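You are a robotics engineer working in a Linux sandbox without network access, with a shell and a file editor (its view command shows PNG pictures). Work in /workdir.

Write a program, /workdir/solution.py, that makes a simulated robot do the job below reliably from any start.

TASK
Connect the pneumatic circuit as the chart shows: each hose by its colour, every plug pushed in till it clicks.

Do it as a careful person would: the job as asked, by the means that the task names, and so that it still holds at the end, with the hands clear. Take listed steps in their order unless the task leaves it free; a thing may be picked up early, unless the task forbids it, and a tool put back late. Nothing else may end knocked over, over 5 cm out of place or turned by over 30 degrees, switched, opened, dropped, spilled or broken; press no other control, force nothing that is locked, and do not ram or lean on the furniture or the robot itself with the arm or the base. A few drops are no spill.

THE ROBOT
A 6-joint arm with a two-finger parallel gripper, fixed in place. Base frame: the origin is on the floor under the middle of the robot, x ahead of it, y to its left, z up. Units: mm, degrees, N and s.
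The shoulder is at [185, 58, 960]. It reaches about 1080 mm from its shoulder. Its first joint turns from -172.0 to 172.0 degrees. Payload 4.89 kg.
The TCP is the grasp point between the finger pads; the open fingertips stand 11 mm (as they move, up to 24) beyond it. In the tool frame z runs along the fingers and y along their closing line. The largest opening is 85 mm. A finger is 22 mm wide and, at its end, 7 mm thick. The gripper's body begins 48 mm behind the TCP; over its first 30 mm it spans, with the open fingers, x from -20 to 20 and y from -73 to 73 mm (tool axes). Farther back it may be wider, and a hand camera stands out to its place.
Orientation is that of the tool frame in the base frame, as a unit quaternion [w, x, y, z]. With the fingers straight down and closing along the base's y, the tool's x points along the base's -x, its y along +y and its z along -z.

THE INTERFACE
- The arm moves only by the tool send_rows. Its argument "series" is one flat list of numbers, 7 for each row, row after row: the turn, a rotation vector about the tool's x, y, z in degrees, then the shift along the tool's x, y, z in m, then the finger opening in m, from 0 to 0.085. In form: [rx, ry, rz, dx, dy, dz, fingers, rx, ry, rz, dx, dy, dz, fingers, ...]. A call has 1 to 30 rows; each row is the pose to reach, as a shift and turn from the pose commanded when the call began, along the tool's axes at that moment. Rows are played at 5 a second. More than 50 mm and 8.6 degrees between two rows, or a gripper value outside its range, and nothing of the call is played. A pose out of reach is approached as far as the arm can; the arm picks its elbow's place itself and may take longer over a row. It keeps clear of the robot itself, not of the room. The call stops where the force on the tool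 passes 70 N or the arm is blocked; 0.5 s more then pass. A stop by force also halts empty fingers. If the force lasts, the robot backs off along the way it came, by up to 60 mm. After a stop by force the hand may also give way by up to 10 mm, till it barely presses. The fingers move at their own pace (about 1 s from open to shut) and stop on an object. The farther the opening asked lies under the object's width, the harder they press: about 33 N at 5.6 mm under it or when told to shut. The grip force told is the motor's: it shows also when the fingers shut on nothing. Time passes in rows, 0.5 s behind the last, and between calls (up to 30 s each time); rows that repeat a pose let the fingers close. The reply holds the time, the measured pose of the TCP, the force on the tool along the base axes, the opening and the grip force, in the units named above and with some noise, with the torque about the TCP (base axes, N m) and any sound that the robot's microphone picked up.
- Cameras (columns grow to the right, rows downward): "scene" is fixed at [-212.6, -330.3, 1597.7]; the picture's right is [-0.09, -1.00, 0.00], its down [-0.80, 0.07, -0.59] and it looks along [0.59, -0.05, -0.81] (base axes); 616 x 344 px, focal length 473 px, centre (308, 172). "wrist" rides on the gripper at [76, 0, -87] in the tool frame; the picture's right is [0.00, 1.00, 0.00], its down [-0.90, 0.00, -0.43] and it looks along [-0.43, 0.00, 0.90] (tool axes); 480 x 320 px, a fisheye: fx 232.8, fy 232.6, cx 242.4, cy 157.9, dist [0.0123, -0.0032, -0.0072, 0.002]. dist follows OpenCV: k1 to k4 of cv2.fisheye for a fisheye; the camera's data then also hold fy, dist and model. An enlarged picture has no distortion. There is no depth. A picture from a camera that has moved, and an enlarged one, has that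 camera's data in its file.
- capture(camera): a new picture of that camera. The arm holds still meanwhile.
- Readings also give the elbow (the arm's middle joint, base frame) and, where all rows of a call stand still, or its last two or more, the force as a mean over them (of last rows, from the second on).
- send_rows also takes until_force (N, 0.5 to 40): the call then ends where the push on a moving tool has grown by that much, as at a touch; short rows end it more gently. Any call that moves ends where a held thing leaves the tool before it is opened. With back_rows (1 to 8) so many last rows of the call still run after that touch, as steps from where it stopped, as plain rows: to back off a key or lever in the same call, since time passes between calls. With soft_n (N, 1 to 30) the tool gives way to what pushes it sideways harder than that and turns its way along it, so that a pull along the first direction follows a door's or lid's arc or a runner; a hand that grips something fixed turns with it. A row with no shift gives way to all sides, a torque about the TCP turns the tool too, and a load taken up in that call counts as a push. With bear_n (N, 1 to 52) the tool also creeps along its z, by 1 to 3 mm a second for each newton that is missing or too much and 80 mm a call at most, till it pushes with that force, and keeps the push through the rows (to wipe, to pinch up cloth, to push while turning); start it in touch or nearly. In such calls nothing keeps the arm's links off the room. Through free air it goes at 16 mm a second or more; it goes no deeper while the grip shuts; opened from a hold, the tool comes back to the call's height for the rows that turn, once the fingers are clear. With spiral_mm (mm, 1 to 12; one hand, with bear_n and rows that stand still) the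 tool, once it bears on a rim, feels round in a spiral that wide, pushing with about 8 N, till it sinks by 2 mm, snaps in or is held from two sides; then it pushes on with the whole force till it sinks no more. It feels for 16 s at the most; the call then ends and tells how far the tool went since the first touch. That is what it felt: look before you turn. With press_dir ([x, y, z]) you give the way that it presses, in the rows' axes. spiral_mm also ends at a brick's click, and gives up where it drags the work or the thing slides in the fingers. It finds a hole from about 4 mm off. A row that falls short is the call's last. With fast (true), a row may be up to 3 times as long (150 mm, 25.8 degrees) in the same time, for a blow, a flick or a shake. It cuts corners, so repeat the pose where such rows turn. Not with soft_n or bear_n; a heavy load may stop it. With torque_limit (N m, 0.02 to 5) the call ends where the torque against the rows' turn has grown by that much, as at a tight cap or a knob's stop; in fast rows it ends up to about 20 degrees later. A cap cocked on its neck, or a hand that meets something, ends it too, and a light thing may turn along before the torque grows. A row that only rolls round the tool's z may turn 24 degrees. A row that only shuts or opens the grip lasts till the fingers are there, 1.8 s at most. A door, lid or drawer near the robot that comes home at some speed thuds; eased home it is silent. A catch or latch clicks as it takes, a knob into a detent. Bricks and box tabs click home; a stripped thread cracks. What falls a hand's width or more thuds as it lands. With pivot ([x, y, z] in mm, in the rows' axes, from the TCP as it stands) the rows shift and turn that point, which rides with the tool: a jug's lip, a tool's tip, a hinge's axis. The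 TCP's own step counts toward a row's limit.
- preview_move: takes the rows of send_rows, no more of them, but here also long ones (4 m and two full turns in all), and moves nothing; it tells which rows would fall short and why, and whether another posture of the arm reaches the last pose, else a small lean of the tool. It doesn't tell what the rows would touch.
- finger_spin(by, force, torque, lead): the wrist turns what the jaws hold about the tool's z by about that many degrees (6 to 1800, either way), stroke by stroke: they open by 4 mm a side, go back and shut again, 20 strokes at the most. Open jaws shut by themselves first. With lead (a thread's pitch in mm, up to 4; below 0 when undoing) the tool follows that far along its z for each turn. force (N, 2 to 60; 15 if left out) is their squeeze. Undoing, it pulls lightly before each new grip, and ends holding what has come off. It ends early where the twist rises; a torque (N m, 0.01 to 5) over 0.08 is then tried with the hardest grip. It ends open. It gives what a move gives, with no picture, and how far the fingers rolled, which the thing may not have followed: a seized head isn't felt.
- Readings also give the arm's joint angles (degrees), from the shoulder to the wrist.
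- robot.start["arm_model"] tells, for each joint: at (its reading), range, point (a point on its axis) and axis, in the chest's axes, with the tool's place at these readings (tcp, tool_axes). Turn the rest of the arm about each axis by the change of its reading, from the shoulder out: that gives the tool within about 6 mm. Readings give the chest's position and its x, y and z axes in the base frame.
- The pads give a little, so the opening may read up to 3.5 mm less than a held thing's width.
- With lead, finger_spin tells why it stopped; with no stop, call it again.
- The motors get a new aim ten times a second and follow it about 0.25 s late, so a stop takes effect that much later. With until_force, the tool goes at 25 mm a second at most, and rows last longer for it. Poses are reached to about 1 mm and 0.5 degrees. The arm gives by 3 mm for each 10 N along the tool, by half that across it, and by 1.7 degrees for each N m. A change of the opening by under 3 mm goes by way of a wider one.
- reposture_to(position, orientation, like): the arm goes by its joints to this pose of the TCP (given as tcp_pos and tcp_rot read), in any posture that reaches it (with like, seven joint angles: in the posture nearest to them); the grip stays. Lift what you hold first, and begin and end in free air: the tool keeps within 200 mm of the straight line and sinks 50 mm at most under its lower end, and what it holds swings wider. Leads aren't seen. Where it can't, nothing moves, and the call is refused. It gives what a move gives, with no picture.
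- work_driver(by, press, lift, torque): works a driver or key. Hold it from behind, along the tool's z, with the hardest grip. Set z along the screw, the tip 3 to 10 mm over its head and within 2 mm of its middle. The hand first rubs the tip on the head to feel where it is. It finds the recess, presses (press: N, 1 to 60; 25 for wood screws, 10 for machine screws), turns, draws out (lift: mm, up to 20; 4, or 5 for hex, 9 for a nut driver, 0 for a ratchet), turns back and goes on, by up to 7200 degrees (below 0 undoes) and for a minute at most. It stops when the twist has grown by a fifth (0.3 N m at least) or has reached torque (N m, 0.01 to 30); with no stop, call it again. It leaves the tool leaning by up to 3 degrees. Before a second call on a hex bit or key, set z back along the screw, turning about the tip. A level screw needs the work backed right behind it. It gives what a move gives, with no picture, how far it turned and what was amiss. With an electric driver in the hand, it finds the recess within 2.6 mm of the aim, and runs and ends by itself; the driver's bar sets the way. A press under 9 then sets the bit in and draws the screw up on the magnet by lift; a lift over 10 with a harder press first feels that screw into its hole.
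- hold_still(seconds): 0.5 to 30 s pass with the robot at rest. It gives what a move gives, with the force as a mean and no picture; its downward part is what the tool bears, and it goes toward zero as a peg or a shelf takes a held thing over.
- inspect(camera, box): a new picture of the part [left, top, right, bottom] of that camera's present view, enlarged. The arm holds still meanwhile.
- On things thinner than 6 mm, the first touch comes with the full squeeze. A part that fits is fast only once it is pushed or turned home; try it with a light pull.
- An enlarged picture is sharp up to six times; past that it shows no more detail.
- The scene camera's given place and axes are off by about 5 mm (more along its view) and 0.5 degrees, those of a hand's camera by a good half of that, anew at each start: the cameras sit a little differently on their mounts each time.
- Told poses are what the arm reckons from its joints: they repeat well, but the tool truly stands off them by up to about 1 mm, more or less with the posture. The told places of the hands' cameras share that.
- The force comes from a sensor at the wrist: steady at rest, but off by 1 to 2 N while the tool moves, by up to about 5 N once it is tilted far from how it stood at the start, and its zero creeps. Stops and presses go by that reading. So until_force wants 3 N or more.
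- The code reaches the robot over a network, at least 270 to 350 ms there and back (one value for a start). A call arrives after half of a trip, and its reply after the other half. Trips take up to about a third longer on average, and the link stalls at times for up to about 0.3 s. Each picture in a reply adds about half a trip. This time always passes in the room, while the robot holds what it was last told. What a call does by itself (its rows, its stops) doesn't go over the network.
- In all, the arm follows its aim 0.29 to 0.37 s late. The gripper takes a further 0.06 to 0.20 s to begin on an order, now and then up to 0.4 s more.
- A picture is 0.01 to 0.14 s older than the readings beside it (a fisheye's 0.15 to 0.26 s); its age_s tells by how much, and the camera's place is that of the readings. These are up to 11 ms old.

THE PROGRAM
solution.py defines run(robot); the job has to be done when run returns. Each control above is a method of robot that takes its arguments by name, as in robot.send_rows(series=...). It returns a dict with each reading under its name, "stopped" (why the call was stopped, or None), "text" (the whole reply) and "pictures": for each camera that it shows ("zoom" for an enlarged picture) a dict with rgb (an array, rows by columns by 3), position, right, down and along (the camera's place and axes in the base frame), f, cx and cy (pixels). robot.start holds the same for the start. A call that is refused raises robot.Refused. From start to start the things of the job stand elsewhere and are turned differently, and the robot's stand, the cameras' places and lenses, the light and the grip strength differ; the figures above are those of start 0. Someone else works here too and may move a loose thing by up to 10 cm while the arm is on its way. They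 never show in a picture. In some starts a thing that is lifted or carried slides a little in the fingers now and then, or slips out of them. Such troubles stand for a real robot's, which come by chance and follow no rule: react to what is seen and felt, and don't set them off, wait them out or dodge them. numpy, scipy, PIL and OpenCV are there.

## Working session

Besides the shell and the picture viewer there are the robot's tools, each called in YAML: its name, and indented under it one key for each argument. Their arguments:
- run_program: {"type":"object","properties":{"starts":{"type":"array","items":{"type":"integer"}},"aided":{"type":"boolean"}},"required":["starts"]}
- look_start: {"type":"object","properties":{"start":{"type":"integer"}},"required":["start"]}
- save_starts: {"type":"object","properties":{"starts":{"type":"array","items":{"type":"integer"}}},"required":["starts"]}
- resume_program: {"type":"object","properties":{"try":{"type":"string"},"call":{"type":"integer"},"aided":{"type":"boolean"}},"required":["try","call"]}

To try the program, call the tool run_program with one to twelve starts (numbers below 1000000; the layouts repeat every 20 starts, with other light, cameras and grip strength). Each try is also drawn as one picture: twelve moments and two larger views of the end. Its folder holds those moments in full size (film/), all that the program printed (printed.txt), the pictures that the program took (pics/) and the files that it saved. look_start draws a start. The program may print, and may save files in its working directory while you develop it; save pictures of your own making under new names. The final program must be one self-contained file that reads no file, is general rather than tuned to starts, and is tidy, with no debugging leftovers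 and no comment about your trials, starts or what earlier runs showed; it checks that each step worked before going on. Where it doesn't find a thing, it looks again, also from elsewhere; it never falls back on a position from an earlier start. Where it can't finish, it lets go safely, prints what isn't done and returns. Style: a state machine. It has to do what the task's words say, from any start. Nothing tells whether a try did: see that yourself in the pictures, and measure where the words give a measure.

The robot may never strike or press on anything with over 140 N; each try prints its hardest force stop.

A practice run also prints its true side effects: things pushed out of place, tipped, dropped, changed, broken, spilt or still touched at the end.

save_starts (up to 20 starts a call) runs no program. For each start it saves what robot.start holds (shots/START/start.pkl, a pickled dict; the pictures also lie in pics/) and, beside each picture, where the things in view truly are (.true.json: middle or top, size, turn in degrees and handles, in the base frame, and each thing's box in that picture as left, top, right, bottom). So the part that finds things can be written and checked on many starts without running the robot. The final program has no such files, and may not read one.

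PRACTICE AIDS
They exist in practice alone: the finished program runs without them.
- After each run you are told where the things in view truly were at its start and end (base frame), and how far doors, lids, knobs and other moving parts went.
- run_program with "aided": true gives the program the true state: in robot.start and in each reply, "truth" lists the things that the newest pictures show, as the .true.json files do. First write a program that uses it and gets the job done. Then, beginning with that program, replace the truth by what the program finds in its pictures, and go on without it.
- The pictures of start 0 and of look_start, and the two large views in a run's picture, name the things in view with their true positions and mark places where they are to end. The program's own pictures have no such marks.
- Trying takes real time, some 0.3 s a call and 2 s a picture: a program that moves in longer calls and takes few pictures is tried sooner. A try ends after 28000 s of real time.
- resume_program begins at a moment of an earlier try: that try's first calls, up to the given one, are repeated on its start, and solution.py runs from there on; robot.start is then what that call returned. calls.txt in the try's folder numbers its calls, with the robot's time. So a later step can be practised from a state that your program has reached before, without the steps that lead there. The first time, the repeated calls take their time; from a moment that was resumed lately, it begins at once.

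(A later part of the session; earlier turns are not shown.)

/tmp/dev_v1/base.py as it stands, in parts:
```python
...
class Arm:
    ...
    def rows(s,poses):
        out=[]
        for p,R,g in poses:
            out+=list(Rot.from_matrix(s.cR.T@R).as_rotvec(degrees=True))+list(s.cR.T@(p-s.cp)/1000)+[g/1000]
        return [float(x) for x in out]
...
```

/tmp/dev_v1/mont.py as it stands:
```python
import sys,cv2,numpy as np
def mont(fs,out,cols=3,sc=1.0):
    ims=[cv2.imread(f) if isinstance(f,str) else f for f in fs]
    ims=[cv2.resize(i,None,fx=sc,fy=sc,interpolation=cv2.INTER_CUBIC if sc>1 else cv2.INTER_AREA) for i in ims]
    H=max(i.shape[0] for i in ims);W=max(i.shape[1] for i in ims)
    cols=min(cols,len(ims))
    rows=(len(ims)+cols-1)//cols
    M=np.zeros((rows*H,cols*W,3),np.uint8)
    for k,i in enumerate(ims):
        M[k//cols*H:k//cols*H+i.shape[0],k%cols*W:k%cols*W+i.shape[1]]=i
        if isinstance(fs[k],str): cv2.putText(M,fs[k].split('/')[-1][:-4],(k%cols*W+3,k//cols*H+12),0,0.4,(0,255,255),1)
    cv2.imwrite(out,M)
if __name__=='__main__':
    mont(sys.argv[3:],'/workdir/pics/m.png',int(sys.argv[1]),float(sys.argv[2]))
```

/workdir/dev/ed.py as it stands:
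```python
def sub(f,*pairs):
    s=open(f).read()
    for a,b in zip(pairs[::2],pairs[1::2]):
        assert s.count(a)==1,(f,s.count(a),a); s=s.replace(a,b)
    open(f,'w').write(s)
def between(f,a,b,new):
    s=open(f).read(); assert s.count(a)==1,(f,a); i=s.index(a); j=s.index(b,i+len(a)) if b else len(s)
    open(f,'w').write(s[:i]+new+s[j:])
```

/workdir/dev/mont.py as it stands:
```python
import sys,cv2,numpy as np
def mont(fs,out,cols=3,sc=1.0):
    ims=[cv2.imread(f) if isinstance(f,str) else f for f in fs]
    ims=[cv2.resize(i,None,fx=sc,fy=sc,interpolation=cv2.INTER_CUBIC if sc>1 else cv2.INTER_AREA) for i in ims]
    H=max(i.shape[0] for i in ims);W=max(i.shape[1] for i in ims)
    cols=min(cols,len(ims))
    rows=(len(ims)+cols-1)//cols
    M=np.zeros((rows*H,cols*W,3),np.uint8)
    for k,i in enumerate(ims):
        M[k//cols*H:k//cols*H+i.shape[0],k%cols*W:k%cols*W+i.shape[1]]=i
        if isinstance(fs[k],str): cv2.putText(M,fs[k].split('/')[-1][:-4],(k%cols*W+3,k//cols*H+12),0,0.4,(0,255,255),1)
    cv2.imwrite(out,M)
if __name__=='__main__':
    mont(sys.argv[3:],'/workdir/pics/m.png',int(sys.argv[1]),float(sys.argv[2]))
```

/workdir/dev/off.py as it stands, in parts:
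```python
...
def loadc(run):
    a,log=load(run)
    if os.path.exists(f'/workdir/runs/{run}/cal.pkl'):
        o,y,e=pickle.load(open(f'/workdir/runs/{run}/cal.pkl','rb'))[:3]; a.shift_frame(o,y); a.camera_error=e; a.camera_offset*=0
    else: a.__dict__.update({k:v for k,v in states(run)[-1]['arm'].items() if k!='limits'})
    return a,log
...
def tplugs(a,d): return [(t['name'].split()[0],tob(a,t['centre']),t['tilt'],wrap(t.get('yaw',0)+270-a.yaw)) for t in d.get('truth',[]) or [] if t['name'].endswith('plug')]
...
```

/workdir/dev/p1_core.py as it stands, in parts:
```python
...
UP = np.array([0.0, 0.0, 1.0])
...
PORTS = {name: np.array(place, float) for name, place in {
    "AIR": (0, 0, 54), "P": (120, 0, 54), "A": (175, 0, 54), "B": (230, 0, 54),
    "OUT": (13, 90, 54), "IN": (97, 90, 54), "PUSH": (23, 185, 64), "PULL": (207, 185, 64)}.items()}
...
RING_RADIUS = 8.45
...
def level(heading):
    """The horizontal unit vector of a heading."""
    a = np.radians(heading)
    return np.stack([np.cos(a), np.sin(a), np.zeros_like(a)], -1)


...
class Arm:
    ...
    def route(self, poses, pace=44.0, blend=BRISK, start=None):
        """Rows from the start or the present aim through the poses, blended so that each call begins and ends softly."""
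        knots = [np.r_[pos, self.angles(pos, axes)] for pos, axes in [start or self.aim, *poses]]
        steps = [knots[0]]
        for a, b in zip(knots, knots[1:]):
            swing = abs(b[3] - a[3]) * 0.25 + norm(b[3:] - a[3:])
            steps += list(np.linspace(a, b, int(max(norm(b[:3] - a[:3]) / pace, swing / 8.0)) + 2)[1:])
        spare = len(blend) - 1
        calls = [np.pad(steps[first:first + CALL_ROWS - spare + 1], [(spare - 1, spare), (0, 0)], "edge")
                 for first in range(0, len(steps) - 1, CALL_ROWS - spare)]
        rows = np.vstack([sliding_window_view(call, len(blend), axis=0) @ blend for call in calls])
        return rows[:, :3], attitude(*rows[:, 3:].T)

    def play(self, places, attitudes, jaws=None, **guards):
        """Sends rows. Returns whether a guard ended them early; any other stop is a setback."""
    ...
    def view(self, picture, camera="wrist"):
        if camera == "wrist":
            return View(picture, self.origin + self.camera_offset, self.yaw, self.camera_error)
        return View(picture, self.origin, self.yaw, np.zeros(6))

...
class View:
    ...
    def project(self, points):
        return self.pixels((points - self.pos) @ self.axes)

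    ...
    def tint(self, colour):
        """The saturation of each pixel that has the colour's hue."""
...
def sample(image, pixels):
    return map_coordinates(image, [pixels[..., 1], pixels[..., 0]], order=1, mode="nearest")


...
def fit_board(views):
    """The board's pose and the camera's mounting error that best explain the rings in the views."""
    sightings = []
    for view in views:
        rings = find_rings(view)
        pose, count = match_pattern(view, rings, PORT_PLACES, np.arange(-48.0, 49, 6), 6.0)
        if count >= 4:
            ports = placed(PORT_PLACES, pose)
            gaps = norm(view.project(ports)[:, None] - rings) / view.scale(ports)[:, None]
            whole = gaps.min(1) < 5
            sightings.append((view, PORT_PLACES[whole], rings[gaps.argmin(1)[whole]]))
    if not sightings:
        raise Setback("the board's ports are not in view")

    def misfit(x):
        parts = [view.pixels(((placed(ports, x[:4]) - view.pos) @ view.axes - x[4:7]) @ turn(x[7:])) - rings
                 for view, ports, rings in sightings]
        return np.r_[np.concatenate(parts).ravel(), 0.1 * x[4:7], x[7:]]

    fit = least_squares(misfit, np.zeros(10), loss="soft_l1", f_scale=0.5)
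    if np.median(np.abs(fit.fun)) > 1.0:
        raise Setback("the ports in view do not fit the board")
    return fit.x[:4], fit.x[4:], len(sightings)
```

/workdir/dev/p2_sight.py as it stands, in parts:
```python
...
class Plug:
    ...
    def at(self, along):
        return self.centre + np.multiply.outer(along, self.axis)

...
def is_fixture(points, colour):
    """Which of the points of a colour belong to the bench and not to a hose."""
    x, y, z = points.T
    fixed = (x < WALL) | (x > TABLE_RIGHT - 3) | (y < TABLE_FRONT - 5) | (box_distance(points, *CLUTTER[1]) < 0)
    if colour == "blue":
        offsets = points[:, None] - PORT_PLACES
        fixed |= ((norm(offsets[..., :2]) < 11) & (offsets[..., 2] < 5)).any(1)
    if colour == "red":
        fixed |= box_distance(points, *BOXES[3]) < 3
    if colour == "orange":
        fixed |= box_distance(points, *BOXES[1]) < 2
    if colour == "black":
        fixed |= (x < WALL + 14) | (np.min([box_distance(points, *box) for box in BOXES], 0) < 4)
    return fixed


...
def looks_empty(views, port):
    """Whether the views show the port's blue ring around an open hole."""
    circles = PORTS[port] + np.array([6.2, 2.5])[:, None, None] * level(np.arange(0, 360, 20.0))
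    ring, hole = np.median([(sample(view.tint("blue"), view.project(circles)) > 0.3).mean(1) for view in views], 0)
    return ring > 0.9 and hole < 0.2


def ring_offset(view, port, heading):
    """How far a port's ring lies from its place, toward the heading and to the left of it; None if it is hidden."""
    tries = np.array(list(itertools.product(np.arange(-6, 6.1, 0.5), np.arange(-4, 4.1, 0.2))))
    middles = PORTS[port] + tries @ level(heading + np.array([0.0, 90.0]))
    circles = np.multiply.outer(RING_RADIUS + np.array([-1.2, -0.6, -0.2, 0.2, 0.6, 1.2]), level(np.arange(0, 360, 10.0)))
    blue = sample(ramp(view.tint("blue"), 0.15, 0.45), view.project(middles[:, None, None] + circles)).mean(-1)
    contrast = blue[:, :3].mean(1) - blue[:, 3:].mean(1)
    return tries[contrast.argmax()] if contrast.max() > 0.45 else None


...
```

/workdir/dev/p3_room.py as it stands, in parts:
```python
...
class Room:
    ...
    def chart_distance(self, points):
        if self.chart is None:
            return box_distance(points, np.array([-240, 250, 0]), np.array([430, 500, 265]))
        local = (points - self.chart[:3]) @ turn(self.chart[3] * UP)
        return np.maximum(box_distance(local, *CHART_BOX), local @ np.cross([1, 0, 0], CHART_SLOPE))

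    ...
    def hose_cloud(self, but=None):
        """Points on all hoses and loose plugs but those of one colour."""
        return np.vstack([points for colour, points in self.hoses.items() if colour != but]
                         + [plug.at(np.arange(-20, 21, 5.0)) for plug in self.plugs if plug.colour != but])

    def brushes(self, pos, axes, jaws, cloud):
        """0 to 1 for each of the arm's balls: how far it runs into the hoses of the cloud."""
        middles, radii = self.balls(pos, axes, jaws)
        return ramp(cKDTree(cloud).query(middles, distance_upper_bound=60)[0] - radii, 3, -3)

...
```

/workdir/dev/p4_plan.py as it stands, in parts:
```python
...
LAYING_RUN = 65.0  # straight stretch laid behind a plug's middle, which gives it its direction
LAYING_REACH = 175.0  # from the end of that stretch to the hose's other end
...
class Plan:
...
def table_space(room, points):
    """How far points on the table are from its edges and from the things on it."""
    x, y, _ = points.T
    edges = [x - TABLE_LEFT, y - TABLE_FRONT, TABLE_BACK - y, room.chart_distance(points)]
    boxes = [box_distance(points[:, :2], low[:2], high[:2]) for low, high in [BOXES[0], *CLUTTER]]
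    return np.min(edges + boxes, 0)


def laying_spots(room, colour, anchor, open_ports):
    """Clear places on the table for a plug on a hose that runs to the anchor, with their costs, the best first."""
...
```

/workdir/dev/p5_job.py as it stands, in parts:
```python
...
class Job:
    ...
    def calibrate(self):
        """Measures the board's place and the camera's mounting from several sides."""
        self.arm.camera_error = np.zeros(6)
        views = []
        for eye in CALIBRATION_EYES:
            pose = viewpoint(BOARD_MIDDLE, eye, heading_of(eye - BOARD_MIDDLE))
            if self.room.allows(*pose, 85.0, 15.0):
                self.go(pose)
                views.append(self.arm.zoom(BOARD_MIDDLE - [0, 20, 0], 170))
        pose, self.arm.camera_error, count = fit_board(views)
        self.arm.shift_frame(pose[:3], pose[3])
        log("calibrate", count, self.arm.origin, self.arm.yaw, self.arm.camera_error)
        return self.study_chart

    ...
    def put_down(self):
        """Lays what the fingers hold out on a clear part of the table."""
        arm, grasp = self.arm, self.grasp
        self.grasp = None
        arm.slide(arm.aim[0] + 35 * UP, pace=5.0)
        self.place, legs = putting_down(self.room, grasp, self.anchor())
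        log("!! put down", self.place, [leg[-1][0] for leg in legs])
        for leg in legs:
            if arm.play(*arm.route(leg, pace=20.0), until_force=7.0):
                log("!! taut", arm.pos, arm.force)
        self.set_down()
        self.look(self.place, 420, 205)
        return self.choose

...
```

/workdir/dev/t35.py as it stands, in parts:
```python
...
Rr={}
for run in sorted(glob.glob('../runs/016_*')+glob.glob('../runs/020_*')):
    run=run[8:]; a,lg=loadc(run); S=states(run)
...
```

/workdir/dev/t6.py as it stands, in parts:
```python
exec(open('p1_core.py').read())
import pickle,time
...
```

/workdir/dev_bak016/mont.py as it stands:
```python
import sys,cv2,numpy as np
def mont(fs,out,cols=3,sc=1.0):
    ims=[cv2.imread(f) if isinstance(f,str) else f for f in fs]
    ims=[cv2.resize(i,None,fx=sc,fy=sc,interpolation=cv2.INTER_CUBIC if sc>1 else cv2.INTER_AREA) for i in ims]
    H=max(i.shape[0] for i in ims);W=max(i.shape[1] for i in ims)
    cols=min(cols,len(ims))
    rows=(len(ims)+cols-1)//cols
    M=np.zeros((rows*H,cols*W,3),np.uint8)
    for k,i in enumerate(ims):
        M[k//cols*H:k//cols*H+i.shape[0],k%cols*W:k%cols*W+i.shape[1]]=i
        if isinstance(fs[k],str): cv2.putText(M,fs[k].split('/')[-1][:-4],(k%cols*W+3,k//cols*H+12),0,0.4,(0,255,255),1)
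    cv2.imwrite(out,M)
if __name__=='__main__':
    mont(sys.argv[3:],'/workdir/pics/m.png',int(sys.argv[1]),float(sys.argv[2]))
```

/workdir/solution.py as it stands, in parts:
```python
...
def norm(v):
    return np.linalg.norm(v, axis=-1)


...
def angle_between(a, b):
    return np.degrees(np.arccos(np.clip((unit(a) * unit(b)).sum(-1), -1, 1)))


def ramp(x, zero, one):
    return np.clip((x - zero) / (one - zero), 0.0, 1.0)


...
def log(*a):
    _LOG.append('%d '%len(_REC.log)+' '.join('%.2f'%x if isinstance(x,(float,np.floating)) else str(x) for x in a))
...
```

```bash
cd /workdir/dev && cat > e_final.py <<'EOF'
from ed import *
sub('p2_sight.py',
'''    circles = PORTS[port] + np.array([6.2, 2.5])[:, None, None] * level(np.arange(0, 360, 20.0))
    ring, hole = np.median([(sample(view.tint("blue"), view.project(circles)) > 0.3).mean(1) for view in views], 0)
    return ring > 0.9 and hole < 0.2
''',
'''    circles = PORTS[port] + np.multiply.outer([6.2, 2.5, 1.5, 0.7], level(np.arange(0, 360, 20.0)))
    ring, *hole = np.median([(sample(view.tint("blue"), view.project(circles)) > 0.3).mean(1) for view in views], 0)
    return ring > 0.85 and np.mean(hole) < 0.4
''',
'''    circles = np.multiply.outer(RING_RADIUS + np.array([-1.2, -0.6, -0.2, 0.2, 0.6, 1.2]), level(np.arange(0, 360, 10.0)))
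''',
'''    radii = RING_RADIUS + np.array([-1.2, -0.6, -0.2, 0.2, 0.6, 1.2])
    circles = np.multiply.outer(radii, level(np.arange(0, 360, 10.0)))
''')
sub('p1_core.py','''    return fit.x[:4], fit.x[4:], len(sightings)''','''    return fit.x[:4], fit.x[4:]''',
'''        """Rows from the start or the present aim through the poses, blended so that each call begins and ends softly."""''',
'''        """Rows from the start or the present aim through the poses; each call of them begins and ends softly."""''')
sub('p5_job.py','''        pose, self.arm.camera_error, count = fit_board(views)''','''        pose, self.arm.camera_error = fit_board(views)''',
'''log("calibrate", count, ''','''log("calibrate", ''',
'''            if arm.play(*arm.route(leg, pace=20.0), until_force=7.0):
                log("!! taut", arm.pos, arm.force)
''','''            arm.play(*arm.route(leg, pace=20.0), until_force=7.0)
            log("  laying", arm.reply["stopped"], arm.pos, arm.force)
''')
EOF
python3 e_final.py
cat > final.sh <<'EOF'
cd /workdir/dev; cat p[0-9]_*.py | grep -v -E '^\s+(log|trace)\(' > ../solution.py; python3 -m py_compile ../solution.py; rm -rf ../__pycache__
EOF
sh final.sh; cd ..; wc solution.py; awk 'length>120{print FILENAME":"FNR": "length": "$0}' solution.py; python3 -m pyflakes solution.py 2>&1 | head; grep -n -E 'log|trace|truth|open\(' solution.py
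python3 - <<'EOF'
import ast,re,collections
src=open('/workdir/solution.py').read(); t=ast.parse(src)
names=set()
for n in ast.walk(t):
    if isinstance(n,(ast.FunctionDef,ast.ClassDef)): names.add(n.name)
    if isinstance(n,ast.Name) and isinstance(n.ctx,ast.Store) and n.id.isupper(): names.add(n.id)
    if isinstance(n,ast.alias): names.add(n.asname or n.name)
    if isinstance(n,ast.Attribute) and isinstance(n.ctx,ast.Store): names.add(n.attr)
for n in sorted(names):
    if len(re.findall(r'\b'+n+r'\b',src))<2: print('unused',n)
for f in ast.walk(t):
    if isinstance(f,ast.FunctionDef):
        st={n.id for n in ast.walk(f) if isinstance(n,ast.Name) and isinstance(n.ctx,ast.Store)}|{a.arg for a in f.args.args}
        ld={n.id for n in ast.walk(f) if isinstance(n,ast.Name) and isinstance(n.ctx,ast.Load)}
        u=st-ld-{'_','self'}
        if u: print(f.name,u)
EOF
```

```text
 1592  9981 79654 solution.py
solution.py:927: 122:                 ways.append((self.brushes(*rows, arm.jaws, self.hose_cloud()).sum() + 0.1 * len(rows[0]) + 5 * low, rows))
solution.py:1109: 121:     cost = np.abs(norm(onward) - LAYING_REACH) / 25 + (angle_between(onward, -axes) / 35) ** 2 + 5 * ramp(space, 115, 30)
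solution.py:1113: 126:     cost += 5 * ramp(cKDTree(cloud[:, :2]).query(centres[:, :2])[0], 70, 10) + 3 * ramp(room.chart_distance(centres), 200, 90)
solution.py:1167: 126:             ends = [(spot, spot.at(-LAYING_RUN), cost) for spot, cost in laying_spots(room, plug.colour, PORTS[port], others)]
solution.py:1174: 122:                 plans += [Plan(grasp, port, partner, headings[k], spot, total[k]) for k in np.flatnonzero(total < np.inf)]
solution.py:1209: 124:         for spot, cost in laying_spots(room, grasp.plug.colour, origin, []) + [(grasp.plug, 50 + norm(grasp.pos - origin))]:
python3.13: No module named pyflakes
404:            matt = cv2.morphologyEx(value, cv2.MORPH_OPEN, disc(highlight * scale))
405:            around = cv2.morphologyEx(matt, cv2.MORPH_CLOSE, np.ones_like(disc(width * scale)))
is_fixture {'z'}
```

```bash
cd /workdir/dev && cat > e_final2.py <<'EOF'
from ed import *
sub('p2_sight.py','''    x, y, z = points.T
    fixed =''','''    x, y, _ = points.T
    fixed =''')
sub('p3_room.py','''                ways.append((self.brushes(*rows, arm.jaws, self.hose_cloud()).sum() + 0.1 * len(rows[0]) + 5 * low, rows))
''','''                brushes = self.brushes(*rows, arm.jaws, self.hose_cloud()).sum()
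                ways.append((brushes + 0.1 * len(rows[0]) + 5 * low, rows))
''')
sub('p4_plan.py','''    cost = np.abs(norm(onward) - LAYING_REACH) / 25 + (angle_between(onward, -axes) / 35) ** 2 + 5 * ramp(space, 115, 30)
''','''    cost = np.abs(norm(onward) - LAYING_REACH) / 25 + (angle_between(onward, -axes) / 35) ** 2
    cost += 5 * ramp(space, 115, 30)
''','''    cost += 5 * ramp(cKDTree(cloud[:, :2]).query(centres[:, :2])[0], 70, 10) + 3 * ramp(room.chart_distance(centres), 200, 90)
''','''    cost += 5 * ramp(cKDTree(cloud[:, :2]).query(centres[:, :2])[0], 70, 10)
    cost += 3 * ramp(room.chart_distance(centres), 200, 90)
''','''            ends = [(spot, spot.at(-LAYING_RUN), cost) for spot, cost in laying_spots(room, plug.colour, PORTS[port], others)]
''','''            spots = laying_spots(room, plug.colour, PORTS[port], others)
            ends = [(spot, spot.at(-LAYING_RUN), cost) for spot, cost in spots]
''','''                plans += [Plan(grasp, port, partner, headings[k], spot, total[k]) for k in np.flatnonzero(total < np.inf)]
''','''                plans += [Plan(grasp, port, partner, headings[k], spot, total[k])
                          for k in np.flatnonzero(total < np.inf)]
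''','''        for spot, cost in laying_spots(room, grasp.plug.colour, origin, []) + [(grasp.plug, 50 + norm(grasp.pos - origin))]:
''','''        back = grasp.plug, 50 + norm(grasp.pos - origin)
        for spot, cost in laying_spots(room, grasp.plug.colour, origin, []) + [back]:
''')
EOF
python3 e_final2.py; sh final.sh; cd ..; awk 'length>120' solution.py; grep -l CRASH runs/*/log.txt; ls runs | sed 's/.*start//' | sort -n | uniq | tr '\n' ' '; df -h /workdir | tail -1
```

```text
runs/018_start25/log.txt
runs/019_start30/log.txt
0 1 3 5 6 9 11 12 14 16 17 18 20 21 22 23 24 25 26 27 28 29 30 31 32 33 34 35 36 37 38 39 /dev/vda        252G  5.3G   76G   7% /
```

```bash
cd /workdir; grep -A30 CRASH runs/018_start25/log.txt | tail -2; grep -A30 CRASH runs/019_start30/log.txt | tail -2; cp solution.py dev/final_v1.py
```

```text
KeyError: 'enough'

KeyError: 'enough'
```

run_program:
  starts: [40,41,42,43,44,45,46,47,48,49]
  aided: false

```text
start 40: the program ran to its end; ended at 819 s after 389 calls; force stops 0; side effects: none; picture: runs/021_start40/film.png
truly, at the start (base frame, mm): red hose middle [262.0, -723.0, 743.0]; red hose plug middle [202.0, -634.0, 747.0], turned -132.0 degrees; red hose plug middle [167.0, -673.0, 747.0], turned -132.0 degrees; blue hose middle [695.0, -125.0, 743.0]; blue hose plug middle [641.0, -32.0, 747.0], turned -136.0 degrees; blue hose plug middle [603.0, -68.0, 747.0], turned -136.0 degrees; black hose middle [259.0, -554.0, 743.0]; black hose plug middle [175.0, -482.0, 747.0], turned -106.0 degrees; black hose plug middle [160.0, -532.0, 747.0], turned -106.0 degrees; orange hose middle [661.0, -318.0, 743.0]; orange hose plug middle [625.0, -221.0, 747.0], turned -154.0 degrees; orange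 hose plug middle [578.0, -244.0, 747.0], turned -154.0 degrees; yellow cloth middle [-6.0, -762.0, 757.0], its own corners [[118.0, -745.0, 745.0], [-1.0, -626.0, 745.0], [-127.0, -763.0, 745.0], [10.0, -881.0, 745.0]], 45% lying open
truly, at the end (base frame, mm): red hose middle [460.0, -354.0, 833.0]; red hose plug middle [386.0, -351.0, 805.0], turned 179.0 degrees; red hose plug middle [471.0, -266.0, 805.0], turned -99.0 degrees; blue hose middle [437.0, -349.0, 818.0]; blue hose plug middle [347.0, -389.0, 806.0], turned -92.0 degrees; blue hose plug middle [466.0, -398.0, 805.0], turned -102.0 degrees; black hose middle [611.0, -374.0, 820.0]; black hose plug middle [525.0, -339.0, 805.0], turned -150.0 degrees; black hose plug middle [586.0, -413.0, 816.0], turned -78.0 degrees; orange hose middle [390.0, -513.0, 810.0]; orange hose plug middle [308.0, -429.0, 805.0], turned 167.0 degrees; orange hose plug middle [455.0, -543.0, 815.0], turned 149.0 degrees; circuit chart middle [704.0, -529.0, 873.0], turned -136.0 degrees
Setback: the red plug did not click into P
All eight plugs have clicked in.

start 41: the program ran to its end; ended at 703 s after 320 calls; force stops 0; side effects: none; picture: runs/021_start41/film.png
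truly, at the start (base frame, mm): red hose middle [246.0, -648.0, 743.0]; red hose plug middle [162.0, -580.0, 747.0], turned -115.0 degrees; red hose plug middle [141.0, -628.0, 747.0], turned -119.0 degrees; blue hose middle [828.0, -147.0, 743.0]; blue hose plug middle [748.0, -76.0, 747.0], turned -118.0 degrees; blue hose plug middle [724.0, -122.0, 747.0], turned -118.0 degrees; black hose middle [312.0, -665.0, 744.0]; black hose plug middle [314.0, -555.0, 747.0], turned -170.0 degrees; black hose plug middle [265.0, -571.0, 747.0], turned -164.0 degrees; orange hose middle [727.0, -279.0, 743.0]; orange hose plug middle [669.0, -188.0, 747.0], turned -134.0 degrees; orange hose plug middle [633.0, -226.0, 747.0], turned -134.0 degrees
truly, at the end (base frame, mm): red hose middle [548.0, -328.0, 852.0]; red hose plug middle [456.0, -351.0, 805.0], turned -124.0 degrees; red hose plug middle [541.0, -266.0, 805.0], turned -136.0 degrees; blue hose middle [515.0, -350.0, 849.0]; blue hose plug middle [537.0, -398.0, 805.0], turned 45.0 degrees; blue hose plug middle [418.0, -389.0, 806.0], turned -169.0 degrees; black hose middle [635.0, -430.0, 829.0]; black hose plug middle [596.0, -339.0, 805.0], turned -146.0 degrees; black hose plug middle [656.0, -414.0, 816.0], turned 105.0 degrees; orange hose middle [458.0, -513.0, 811.0]; orange hose plug middle [379.0, -428.0, 805.0], turned -179.0 degrees; orange hose plug middle [527.0, -543.0, 816.0], turned 147.0 degrees
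All eight plugs have clicked in.

start 42: the program ran to its end; ended at 733 s after 359 calls; force stops 0; side effects: none; picture: runs/021_start42/film.png
truly, at the start (base frame, mm): red hose middle [274.0, -712.0, 744.0]; red hose plug middle [209.0, -626.0, 747.0], turned -129.0 degrees; red hose plug middle [176.0, -667.0, 747.0], turned -127.0 degrees; blue hose middle [785.0, -271.0, 743.0]; blue hose plug middle [727.0, -180.0, 747.0], turned -133.0 degrees; blue hose plug middle [691.0, -218.0, 747.0], turned -134.0 degrees; black hose middle [340.0, -698.0, 744.0]; black hose plug middle [309.0, -589.0, 747.0], turned -152.0 degrees; black hose plug middle [266.0, -628.0, 747.0], turned -152.0 degrees; orange hose middle [603.0, -252.0, 743.0]; orange hose plug middle [563.0, -152.0, 747.0], turned -144.0 degrees; orange hose plug middle [521.0, -182.0, 747.0], turned -144.0 degrees; yellow cloth middle [29.0, -797.0, 757.0], its own corners [[153.0, -781.0, 745.0], [34.0, -661.0, 745.0], [-91.0, -799.0, 745.0], [46.0, -916.0, 745.0]], 45% lying open; grey wash tub middle [94.0, -858.0, 762.0], turned -135.0 degrees; lens cleaner bottle middle [-134.0, -863.0, 784.0], turned -135.0 degrees; blue cloth middle [159.0, -918.0, 757.0], its own corners [[285.0, -914.0, 745.0], [134.0, -826.0, 745.0], [32.0, -929.0, 745.0], [138.0, -1038.0, 745.0]], 44% lying open
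truly, at the end (base frame, mm): red hose middle [504.0, -380.0, 837.0]; red hose plug middle [422.0, -386.0, 805.0], turned -139.0 degrees; red hose plug middle [506.0, -301.0, 805.0], turned -91.0 degrees; blue hose middle [480.0, -387.0, 842.0]; blue hose plug middle [382.0, -425.0, 806.0], turned -120.0 degrees; blue hose plug middle [501.0, -434.0, 805.0], turned -106.0 degrees; black hose middle [636.0, -437.0, 824.0]; black hose plug middle [621.0, -448.0, 815.0], turned -90.0 degrees; black hose plug middle [561.0, -374.0, 805.0], turned -94.0 degrees; orange hose middle [401.0, -567.0, 828.0]; orange hose plug middle [491.0, -579.0, 815.0], turned -165.0 degrees; orange hose plug middle [344.0, -463.0, 806.0], turned -140.0 degrees
Setback: a move ended early (stopped in row 13: the held thing left the tool; the commanded pose is now the measured one)
Setback: a move ended early (stopped in row 12: the held thing left the tool; the commanded pose is now the measured one)
All eight plugs have clicked in.

start 43: the program ran to its end; ended at 674 s after 321 calls; force stops 0; side effects: none; picture: runs/021_start43/film.png
truly, at the start (base frame, mm): red hose middle [343.0, -612.0, 743.0]; red hose plug middle [262.0, -541.0, 747.0], turned -118.0 degrees; red hose plug middle [238.0, -588.0, 747.0], turned -118.0 degrees; blue hose middle [850.0, -107.0, 743.0]; blue hose plug middle [798.0, -13.0, 747.0], turned -137.0 degrees; blue hose plug middle [760.0, -48.0, 747.0], turned -137.0 degrees; black hose middle [360.0, -503.0, 743.0]; black hose plug middle [335.0, -399.0, 747.0], turned -152.0 degrees; black hose plug middle [289.0, -423.0, 747.0], turned -152.0 degrees; orange hose middle [824.0, -188.0, 743.0]; orange hose plug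 middle [732.0, -132.0, 747.0], turned -107.0 degrees; orange hose plug middle [716.0, -182.0, 747.0], turned -107.0 degrees
truly, at the end (base frame, mm): red hose middle [625.0, -262.0, 847.0]; red hose plug middle [612.0, -195.0, 805.0], turned -104.0 degrees; red hose plug middle [528.0, -280.0, 806.0], turned 0.0 degrees; blue hose middle [588.0, -282.0, 842.0]; blue hose plug middle [608.0, -327.0, 806.0], turned 46.0 degrees; blue hose plug middle [489.0, -318.0, 805.0], turned -165.0 degrees; black hose middle [740.0, -280.0, 840.0]; black hose plug middle [666.0, -268.0, 805.0], turned -140.0 degrees; black hose plug middle [726.0, -343.0, 816.0], turned -58.0 degrees; orange hose middle [524.0, -447.0, 815.0]; orange hose plug middle [597.0, -472.0, 816.0], turned -151.0 degrees; orange hose plug middle [450.0, -358.0, 805.0], turned -24.0 degrees
All eight plugs have clicked in.

start 44: the program ran to its end; ended at 702 s after 317 calls; force stops 0; side effects: none; picture: runs/021_start44/film.png
truly, at the start (base frame, mm): red hose middle [252.0, -714.0, 743.0]; red hose plug middle [170.0, -645.0, 747.0], turned -116.0 degrees; red hose plug middle [147.0, -692.0, 747.0], turned -116.0 degrees; blue hose middle [770.0, -216.0, 743.0]; blue hose plug middle [736.0, -114.0, 747.0], turned -148.0 degrees; blue hose plug middle [692.0, -142.0, 747.0], turned -148.0 degrees; black hose middle [290.0, -599.0, 743.0]; black hose plug middle [237.0, -505.0, 747.0], turned -137.0 degrees; black hose plug middle [199.0, -541.0, 747.0], turned -137.0 degrees; orange hose middle [750.0, -325.0, 743.0]; orange hose plug middle [666.0, -257.0, 747.0], turned -115.0 degrees; orange hose plug middle [644.0, -304.0, 747.0], turned -115.0 degrees
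truly, at the end (base frame, mm): red hose middle [504.0, -378.0, 842.0]; red hose plug middle [421.0, -386.0, 805.0], turned -123.0 degrees; red hose plug middle [506.0, -301.0, 805.0], turned -93.0 degrees; blue hose middle [479.0, -388.0, 847.0]; blue hose plug middle [501.0, -433.0, 805.0], turned 34.0 degrees; blue hose plug middle [383.0, -425.0, 806.0], turned -171.0 degrees; black hose middle [644.0, -399.0, 816.0]; black hose plug middle [561.0, -374.0, 805.0], turned -154.0 degrees; black hose plug middle [621.0, -448.0, 815.0], turned -83.0 degrees; orange hose middle [405.0, -567.0, 829.0]; orange hose plug middle [491.0, -579.0, 815.0], turned -147.0 degrees; orange hose plug middle [343.0, -464.0, 805.0], turned -131.0 degrees
All eight plugs have clicked in.

start 45: the program ran to its end; ended at 662 s after 315 calls; force stops 0; side effects: none; picture: runs/021_start45/film.png
truly, at the start (base frame, mm): red hose middle [369.0, -591.0, 743.0]; red hose plug middle [305.0, -505.0, 747.0], turned -129.0 degrees; red hose plug middle [272.0, -546.0, 747.0], turned -129.0 degrees; blue hose middle [821.0, -160.0, 743.0]; blue hose plug middle [748.0, -81.0, 747.0], turned -123.0 degrees; blue hose plug middle [719.0, -125.0, 747.0], turned -123.0 degrees; black hose middle [394.0, -468.0, 743.0]; black hose plug middle [314.0, -390.0, 747.0], turned -106.0 degrees; black hose plug middle [300.0, -440.0, 747.0], turned -106.0 degrees; orange hose middle [675.0, -101.0, 743.0]; orange hose plug middle [623.0, -12.0, 747.0], turned -145.0 degrees; orange hose plug middle [580.0, -42.0, 747.0], turned -145.0 degrees
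truly, at the end (base frame, mm): red hose middle [481.0, -195.0, 858.0]; red hose plug middle [577.0, -160.0, 805.0], turned -135.0 degrees; red hose plug middle [492.0, -245.0, 805.0], turned -4.0 degrees; blue hose middle [551.0, -315.0, 822.0]; blue hose plug middle [453.0, -284.0, 805.0], turned -179.0 degrees; blue hose plug middle [572.0, -291.0, 806.0], turned -149.0 degrees; black hose middle [703.0, -305.0, 832.0]; black hose plug middle [690.0, -308.0, 817.0], turned -66.0 degrees; black hose plug middle [631.0, -233.0, 805.0], turned -92.0 degrees; orange hose middle [497.0, -407.0, 810.0]; orange hose plug middle [414.0, -323.0, 805.0], turned -179.0 degrees; orange hose plug middle [562.0, -437.0, 815.0], turned 131.0 degrees
All eight plugs have clicked in.

start 46: the program ran to its end; ended at 704 s after 320 calls; force stops 0; side effects: none; picture: runs/021_start46/film.png
truly, at the start (base frame, mm): red hose middle [189.0, -637.0, 760.0]; red hose plug middle [84.0, -620.0, 747.0], turned 74.0 degrees; red hose plug middle [96.0, -671.0, 747.0], turned 107.0 degrees; blue hose middle [679.0, -158.0, 743.0]; blue hose plug middle [635.0, -60.0, 747.0], turned -142.0 degrees; blue hose plug middle [594.0, -91.0, 747.0], turned -142.0 degrees; black hose middle [208.0, -612.0, 765.0]; black hose plug middle [217.0, -504.0, 748.0], turned -39.0 degrees; black hose plug middle [179.0, -520.0, 747.0], turned -168.0 degrees; orange hose middle [640.0, -306.0, 743.0]; orange hose plug middle [599.0, -216.0, 747.0], turned -156.0 degrees; orange hose plug middle [552.0, -237.0, 747.0], turned -156.0 degrees
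truly, at the end (base frame, mm): red hose middle [466.0, -337.0, 832.0]; red hose plug middle [385.0, -352.0, 806.0], turned -152.0 degrees; red hose plug middle [471.0, -266.0, 805.0], turned -60.0 degrees; blue hose middle [442.0, -425.0, 825.0]; blue hose plug middle [347.0, -390.0, 805.0], turned 165.0 degrees; blue hose plug middle [466.0, -397.0, 806.0], turned -153.0 degrees; black hose middle [563.0, -431.0, 832.0]; black hose plug middle [525.0, -339.0, 805.0], turned -132.0 degrees; black hose plug middle [585.0, -414.0, 816.0], turned 96.0 degrees; orange hose middle [387.0, -515.0, 809.0]; orange hose plug middle [308.0, -428.0, 805.0], turned 166.0 degrees; orange hose plug middle [456.0, -543.0, 816.0], turned 129.0 degrees
All eight plugs have clicked in.

start 47: the program ran to its end; ended at 697 s after 327 calls; force stops 0; side effects: none; picture: runs/021_start47/film.png
truly, at the start (base frame, mm): red hose middle [323.0, -774.0, 743.0]; red hose plug middle [259.0, -687.0, 747.0], turned -130.0 degrees; red hose plug middle [226.0, -727.0, 747.0], turned -130.0 degrees; blue hose middle [720.0, -198.0, 743.0]; blue hose plug middle [696.0, -93.0, 747.0], turned -153.0 degrees; blue hose plug middle [650.0, -117.0, 747.0], turned -153.0 degrees; black hose middle [315.0, -677.0, 743.0]; black hose plug middle [303.0, -577.0, 747.0], turned -171.0 degrees; black hose plug middle [252.0, -585.0, 747.0], turned -171.0 degrees; orange hose middle [705.0, -354.0, 743.0]; orange hose plug middle [688.0, -256.0, 747.0], turned -169.0 degrees; orange hose plug middle [637.0, -265.0, 747.0], turned -169.0 degrees; yellow cloth middle [65.0, -833.0, 757.0], its own corners [[189.0, -816.0, 745.0], [69.0, -697.0, 745.0], [-56.0, -834.0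, 745.0], [81.0, -952.0, 745.0]], 45% lying open
truly, at the end (base frame, mm): red hose middle [544.0, -412.0, 847.0]; red hose plug middle [541.0, -337.0, 805.0], turned -91.0 degrees; red hose plug middle [457.0, -421.0, 805.0], turned -34.0 degrees; blue hose middle [523.0, -486.0, 827.0]; blue hose plug middle [418.0, -461.0, 805.0], turned -165.0 degrees; blue hose plug middle [537.0, -469.0, 805.0], turned -141.0 degrees; black hose middle [670.0, -465.0, 812.0]; black hose plug middle [597.0, -410.0, 806.0], turned -121.0 degrees; black hose plug middle [656.0, -484.0, 816.0], turned 34.0 degrees; orange hose middle [485.0, -571.0, 832.0]; orange hose plug middle [525.0, -614.0, 816.0], turned -38.0 degrees; orange hose plug middle [379.0, -499.0, 805.0], turned 180.0 degrees
All eight plugs have clicked in.

start 48: the program ran to its end; ended at 694 s after 331 calls; force stops 0; side effects: none; picture: runs/021_start48/film.png
truly, at the start (base frame, mm): red hose middle [288.0, -572.0, 743.0]; red hose plug middle [247.0, -473.0, 747.0], turned -143.0 degrees; red hose plug middle [205.0, -504.0, 747.0], turned -143.0 degrees; blue hose middle [806.0, -79.0, 743.0]; blue hose plug middle [742.0, 8.0, 747.0], turned -130.0 degrees; blue hose plug middle [709.0, -32.0, 747.0], turned -130.0 degrees; black hose middle [390.0, -522.0, 743.0]; black hose plug middle [348.0, -423.0, 747.0], turned -143.0 degrees; black hose plug middle [307.0, -454.0, 747.0], turned -143.0 degrees; orange hose middle [782.0, -150.0, 743.0]; orange hose plug middle [696.0, -86.0, 747.0], turned -113.0 degrees; orange hose plug middle [676.0, -134.0, 747.0], turned -113.0 degrees
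truly, at the end (base frame, mm): red hose middle [599.0, -276.0, 825.0]; red hose plug middle [527.0, -280.0, 805.0], turned -155.0 degrees; red hose plug middle [612.0, -195.0, 805.0], turned -118.0 degrees; blue hose middle [594.0, -295.0, 834.0]; blue hose plug middle [489.0, -320.0, 806.0], turned -62.0 degrees; blue hose plug middle [607.0, -328.0, 805.0], turned -131.0 degrees; black hose middle [703.0, -360.0, 825.0]; black hose plug middle [667.0, -268.0, 805.0], turned -120.0 degrees; black hose plug middle [727.0, -342.0, 815.0], turned 93.0 degrees; orange hose middle [514.0, -460.0, 824.0]; orange hose plug middle [597.0, -473.0, 815.0], turned -150.0 degrees; orange hose plug middle [450.0, -358.0, 805.0], turned -117.0 degrees
All eight plugs have clicked in.

start 49: the program ran to its end; ended at 657 s after 311 calls; force stops 0; side effects: none; picture: runs/021_start49/film.png
truly, at the start (base frame, mm): red hose middle [289.0, -595.0, 743.0]; red hose plug middle [193.0, -548.0, 747.0], turned -102.0 degrees; red hose plug middle [182.0, -598.0, 747.0], turned -102.0 degrees; blue hose middle [868.0, -150.0, 743.0]; blue hose plug middle [796.0, -69.0, 747.0], turned -125.0 degrees; blue hose plug middle [767.0, -112.0, 747.0], turned -125.0 degrees; black hose middle [404.0, -571.0, 743.0]; black hose plug middle [329.0, -494.0, 747.0], turned -121.0 degrees; black hose plug middle [302.0, -538.0, 747.0], turned -122.0 degrees; orange hose middle [693.0, -154.0, 743.0]; orange hose plug middle [655.0, -54.0, 747.0], turned -145.0 degrees; orange hose plug middle [612.0, -84.0, 747.0], turned -145.0 degrees; yellow cloth middle [100.0, -727.0, 757.0], its own corners [[224.0, -710.0, 745.0], [105.0, -590.0, 745.0], [-21.0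, -728.0, 745.0], [117.0, -846.0, 745.0]], 45% lying open; grey wash tub middle [165.0, -787.0, 762.0], turned -135.0 degrees; lens cleaner bottle middle [-63.0, -793.0, 784.0], turned -135.0 degrees; blue cloth middle [230.0, -847.0, 757.0], its own corners [[356.0, -843.0, 745.0], [205.0, -756.0, 745.0], [103.0, -858.0, 745.0], [209.0, -967.0, 745.0]], 44% lying open
truly, at the end (base frame, mm): red hose middle [585.0, -306.0, 845.0]; red hose plug middle [577.0, -231.0, 806.0], turned -125.0 degrees; red hose plug middle [492.0, -315.0, 805.0], turned 25.0 degrees; blue hose middle [547.0, -311.0, 837.0]; blue hose plug middle [572.0, -362.0, 806.0], turned 48.0 degrees; blue hose plug middle [453.0, -354.0, 805.0], turned -179.0 degrees; black hose middle [689.0, -366.0, 837.0]; black hose plug middle [691.0, -378.0, 815.0], turned -66.0 degrees; black hose plug middle [631.0, -303.0, 805.0], turned -106.0 degrees; orange hose middle [474.0, -490.0, 826.0]; orange hose plug middle [414.0, -393.0, 805.0], turned 140.0 degrees; orange hose plug middle [561.0, -508.0, 815.0], turned -165.0 degrees
All eight plugs have clicked in.
```

View /workdir/runs/021_start45/film.png

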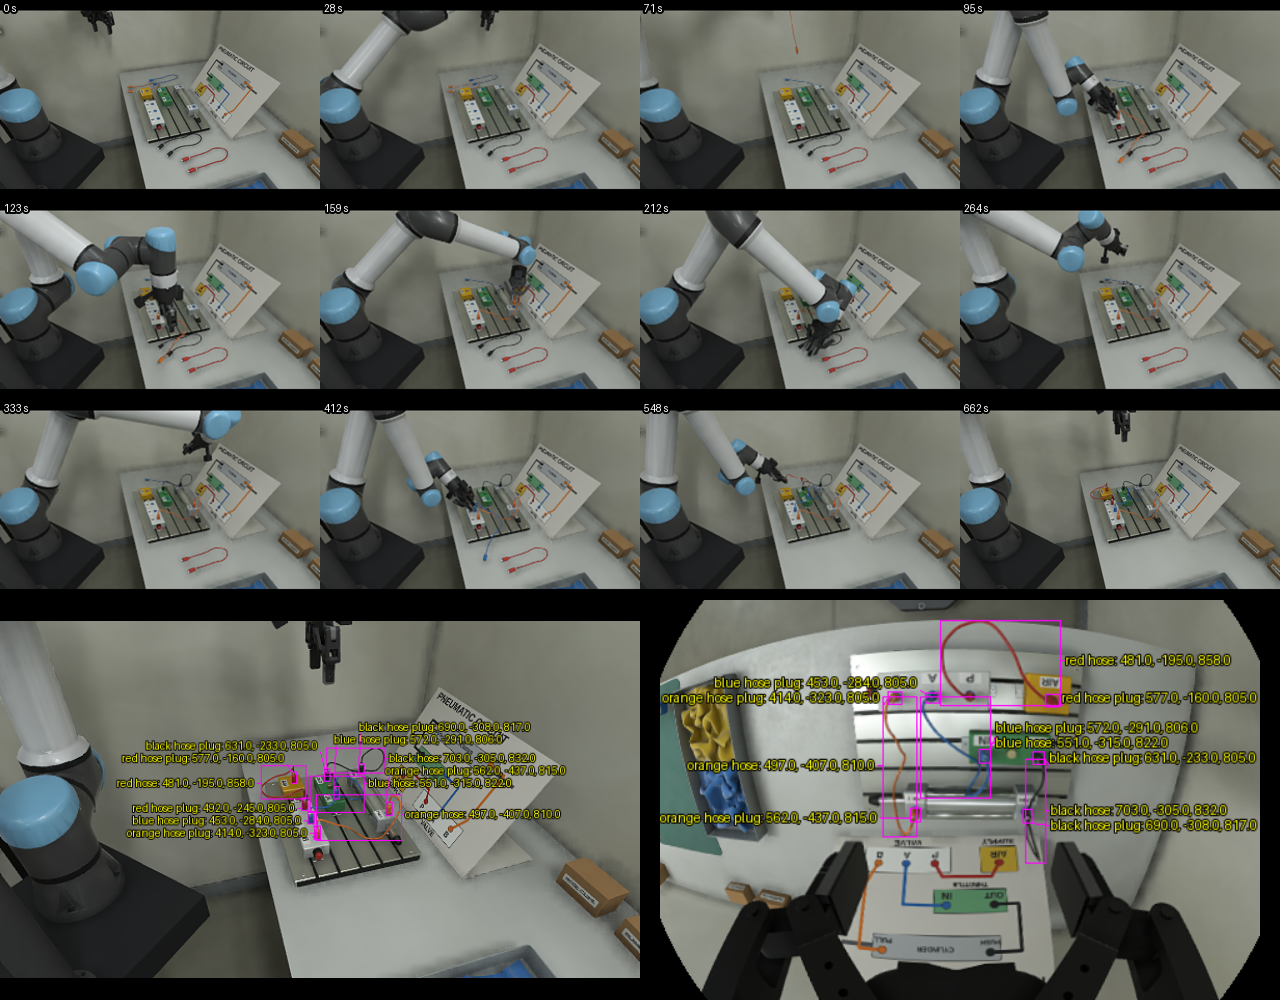

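```bash
cd /workdir/runs; ls 021_start45 021_start45/film; ls 021_start45/pics | tail -5; for s in 40 41 42 43 44 45 46 47 48 49; do echo $s $(grep -c -i snap 021_start$s/calls.txt) $(grep -c -i -E 'pop' 021_start$s/calls.txt) $(grep -c -i -E 'thud' 021_start$s/calls.txt); done; tail -5 021_start45/calls.txt | cut -c1-400
```

```text
021_start45:
calls.txt
film
film.png
pics
printed.txt
solution.py

021_start45/film:
00_0s.png
01_28s.png
02_71s.png
03_95s.png
04_123s.png
05_159s.png
06_212s.png
07_264s.png
08_333s.png
09_412s.png
10_548s.png
11_662s.png
356_zoom.png
358_zoom.json
358_zoom.png
360_zoom.json
360_zoom.png
40 0 0 0
41 0 0 0
42 0 0 0
43 0 0 0
44 0 0 0
45 0 0 0
46 0 0 0
47 0 0 0
48 0 0 0
49 0 0 0
311 655.6 s send_rows
312 655.9 s inspect
313 658.1 s send_rows
314 658.5 s inspect
315 661.8 s send_rows
```

```bash
cd /workdir/dev; cat off.py; cat > t36.py <<'EOF'
exec(open('off.py').read())
import re
first=[];last=[];before=[]
for run in sorted(glob.glob('../runs/016_*')+glob.glob('../runs/020_*')):
    L=[l.split() for l in open(run+'/log.txt')]
    seq=[]
    for l in L+[['0','x']]:
        if len(l)>1 and l[1]=='push': seq.append((float(l[2]),float(l[3]),l[4]=='True'))
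        else:
            if seq and seq[-1][2]:
                k=[s[2] for s in seq].index(True); first.append(seq[k][:2]); last.append(seq[-1][:2])
                if k: before.append(seq[k-1][:2])
            seq=[]
for n,v in (('before',before),('first',first),('last',last)):
    v=np.array(v); print(n,len(v),np.percentile(v[:,0],[0,5,25,50,75,95,100]),np.percentile(v[:,1],[0,5,25,50,75,95,100]))
# true heights over time
H=[]
for run in sorted(glob.glob('../runs/020_*')):
    run=run[8:]; a,lg=loadc(run)
    hist={p:[] for p in PORTS}
    for e in lg:
        if e[2].get('truth'):
            for t in tplugs(a,e[2]):
                for p in PORTS:
                    d=t[1]-PORTS[p]-11*UP
                    if norm(d)<4: hist[p].append(round(float(t[1][2]+a.origin[2]-740-PORTS[p][2]-11),1))
    print(run,{p:(h[0],max(h),h[-1]) for p,h in hist.items() if h})
EOF
python3 t36.py
```

```text
import pickle,time,glob,sys,os
for f in sorted(glob.glob('/workdir/dev/p[0-9]_*.py'))+['/workdir/dev/hooks.py']: exec(compile(open(f).read(),f,'exec'))
from mont import mont
def log(*a): pass
class R: pass
def load(run):
    st,log=pickle.load(open(f'/workdir/runs/{run}/log.pkl','rb')); r=R(); r.start=st
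    return Arm(r),log
def pics(log): return [(n,kw,list(d['pictures'].values())[0],d) for n,kw,d in log if d.get('pictures')]
def bgr(v): return v.rgb[:,:,::-1].copy()
def states(run): return pickle.load(open(f'/workdir/runs/{run}/states.pkl','rb'))
def loadc(run):
    a,log=load(run)
    if os.path.exists(f'/workdir/runs/{run}/cal.pkl'):
        o,y,e=pickle.load(open(f'/workdir/runs/{run}/cal.pkl','rb'))[:3]; a.shift_frame(o,y); a.camera_error=e; a.camera_offset*=0
    else: a.__dict__.update({k:v for k,v in states(run)[-1]['arm'].items() if k!='limits'})
    return a,log
def jobat(a,s):
    j=Job(a.robot); _restore(j,s); return j
def tob(a,p): return turn(-a.yaw*UP)@(np.array(p)-a.origin)
def tplugs(a,d): return [(t['name'].split()[0],tob(a,t['centre']),t['tilt'],wrap(t.get('yaw',0)+270-a.yaw)) for t in d.get('truth',[]) or [] if t['name'].endswith('plug')]
CB=dict(red=(255,0,255),blue=(255,255,0),orange=(0,255,0),black=(0,255,255))
def draw(im,v,c,pts,plugs):
    for p,z in zip(v.project(pts),pts[:,2]-ground_height(pts)): cv2.circle(im,tuple(p.round().clip(-9,999).astype(int)),0 if z<12 else 1,CB[c],-1)
    for pl in plugs:
        a,b=v.project(pl.at(np.array([-21,21.]))).round().clip(-99,999).astype(int); cv2.arrowedLine(im,tuple(a),tuple(b),(255,255,255),1,tipLength=.25); cv2.putText(im,'%.2f'%pl.score,tuple(b),0,.4,(0,0,255))
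def drawroom(v,room):
    im=bgr(v)
    for c in COLOURS: draw(im,v,c,room.hoses[c],[q for q in room.plugs if q.colour==c])
    return im
def vw(a,e): return a.view(list(e[2]['pictures'].values())[0],e[1]['camera'])
def at(a,lg,i):
    a.note([d for n,kw,d in lg[:i+1] if 'tcp_pos' in d][-1])
def label(im,t): cv2.putText(im,t,(4,22),0,.75,(0,255,255),2); return im
before 180 [ 2.9  4.3  5.2  6.4  6.7  7.  11. ] [ 8.1  9.4 10.3 11.  11.8 13.3 16.2]
first 180 [1.3 2.  2.6 2.9 3.2 3.8 9.2] [ 8.   8.7  9.2  9.6 10.6 12.7 15.8]
last 180 [0.6 1.4 2.1 2.4 2.6 3.  9.2] [12.5 12.7 13.9 15.4 16.3 17.9 19.6]
020_start24 {'AIR': (5.0, 5.0, 0.0), 'P': (4.0, 4.0, 0.0), 'A': (3.0, 3.0, 0.0), 'B': (4.0, 4.0, 0.0), 'OUT': (4.0, 4.0, 0.0), 'IN': (1.0, 1.0, 0.0), 'PUSH': (2.0, 2.0, 0.0), 'PULL': (1.0, 1.0, 0.0)}
020_start26 {'AIR': (1.0, 1.0, 0.0), 'P': (2.0, 2.0, 1.0), 'A': (2.0, 2.0, 0.0), 'B': (3.0, 3.0, 0.0), 'OUT': (1.0, 1.0, 0.0), 'IN': (1.0, 1.0, 1.0), 'PUSH': (1.0, 1.0, 1.0), 'PULL': (0.0, 0.0, 0.0)}
020_start29 {'AIR': (1.0, 1.0, 0.0), 'P': (1.0, 1.0, 0.0), 'A': (1.0, 1.0, 1.0), 'B': (3.0, 3.0, 0.0), 'OUT': (0.0, 0.0, 0.0), 'IN': (1.0, 1.0, 0.0), 'PUSH': (2.0, 2.0, 0.0), 'PULL': (2.0, 2.0, 0.0)}
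020_start30 {'AIR': (3.0, 3.0, 0.0), 'P': (2.0, 2.0, 0.0), 'A': (3.0, 3.0, 0.0), 'B': (1.0, 1.0, 0.0), 'OUT': (2.0, 2.0, 0.0), 'IN': (1.0, 1.0, 1.0), 'PUSH': (1.0, 1.0, 0.0), 'PULL': (3.0, 3.0, 0.0)}
020_start31 {'AIR': (4.0, 4.0, 0.0), 'P': (4.0, 4.0, 0.0), 'A': (0.0, 0.0, 0.0), 'B': (2.0, 2.0, 0.0), 'OUT': (2.0, 2.0, 0.0), 'IN': (4.0, 4.0, 0.0), 'PUSH': (4.0, 4.0, 0.0), 'PULL': (1.0, 1.0, 0.0)}
020_start32 {'AIR': (0.0, 0.0, 0.0), 'P': (1.0, 1.0, 0.0), 'A': (1.0, 1.0, 0.0), 'B': (0.0, 0.0, 0.0), 'OUT': (2.0, 2.0, 0.0), 'IN': (1.0, 1.0, 0.0), 'PUSH': (1.0, 1.0, 0.0), 'PULL': (2.0, 2.0, 0.0)}
020_start33 {'AIR': (2.0, 2.0, 0.0), 'P': (2.0, 2.0, 0.0), 'A': (2.0, 2.0, 1.0), 'B': (2.0, 2.0, 0.0), 'OUT': (1.0, 1.0, 0.0), 'IN': (1.0, 1.0, 0.0), 'PUSH': (3.0, 3.0, 0.0), 'PULL': (2.0, 2.0, 0.0)}
020_start35 {'AIR': (1.0, 1.0, 0.0), 'P': (1.0, 1.0, 0.0), 'A': (2.0, 2.0, 1.0), 'B': (1.0, 1.0, 0.0), 'OUT': (2.0, 2.0, 0.0), 'IN': (2.0, 2.0, 0.0), 'PUSH': (1.0, 1.0, 0.0), 'PULL': (2.0, 2.0, 0.0)}
020_start36 {'AIR': (1.0, 1.0, 1.0), 'P': (3.0, 3.0, 0.0), 'A': (3.0, 3.0, 1.0), 'B': (1.0, 1.0, 0.0), 'OUT': (1.0, 1.0, 0.0), 'IN': (1.0, 1.0, 0.0), 'PUSH': (1.0, 1.0, 1.0), 'PULL': (1.0, 1.0, 0.0)}
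020_start37 {'AIR': (1.0, 1.0, 1.0), 'P': (3.0, 3.0, 0.0), 'A': (1.0, 1.0, 0.0), 'B': (0.0, 0.0, 0.0), 'OUT': (1.0, 1.0, 0.0), 'IN': (2.0, 2.0, 0.0), 'PUSH': (2.0, 2.0, 0.0), 'PULL': (1.0, 1.0, 1.0)}
020_start38 {'AIR': (2.0, 2.0, 0.0), 'P': (3.0, 3.0, 0.0), 'A': (1.0, 1.0, 1.0), 'B': (0.0, 0.0, 0.0), 'OUT': (0.0, 0.0, 0.0), 'IN': (0.0, 0.0, 0.0), 'PUSH': (2.0, 2.0, 0.0), 'PULL': (2.0, 2.0, 1.0)}
020_start39 {'AIR': (3.0, 3.0, 0.0), 'P': (1.0, 1.0, 0.0), 'A': (1.0, 1.0, 1.0), 'B': (1.0, 1.0, 0.0), 'OUT': (1.0, 1.0, 0.0), 'IN': (0.0, 0.0, 0.0), 'PUSH': (1.0, 1.0, 1.0), 'PULL': (1.0, 1.0, 0.0)}
```

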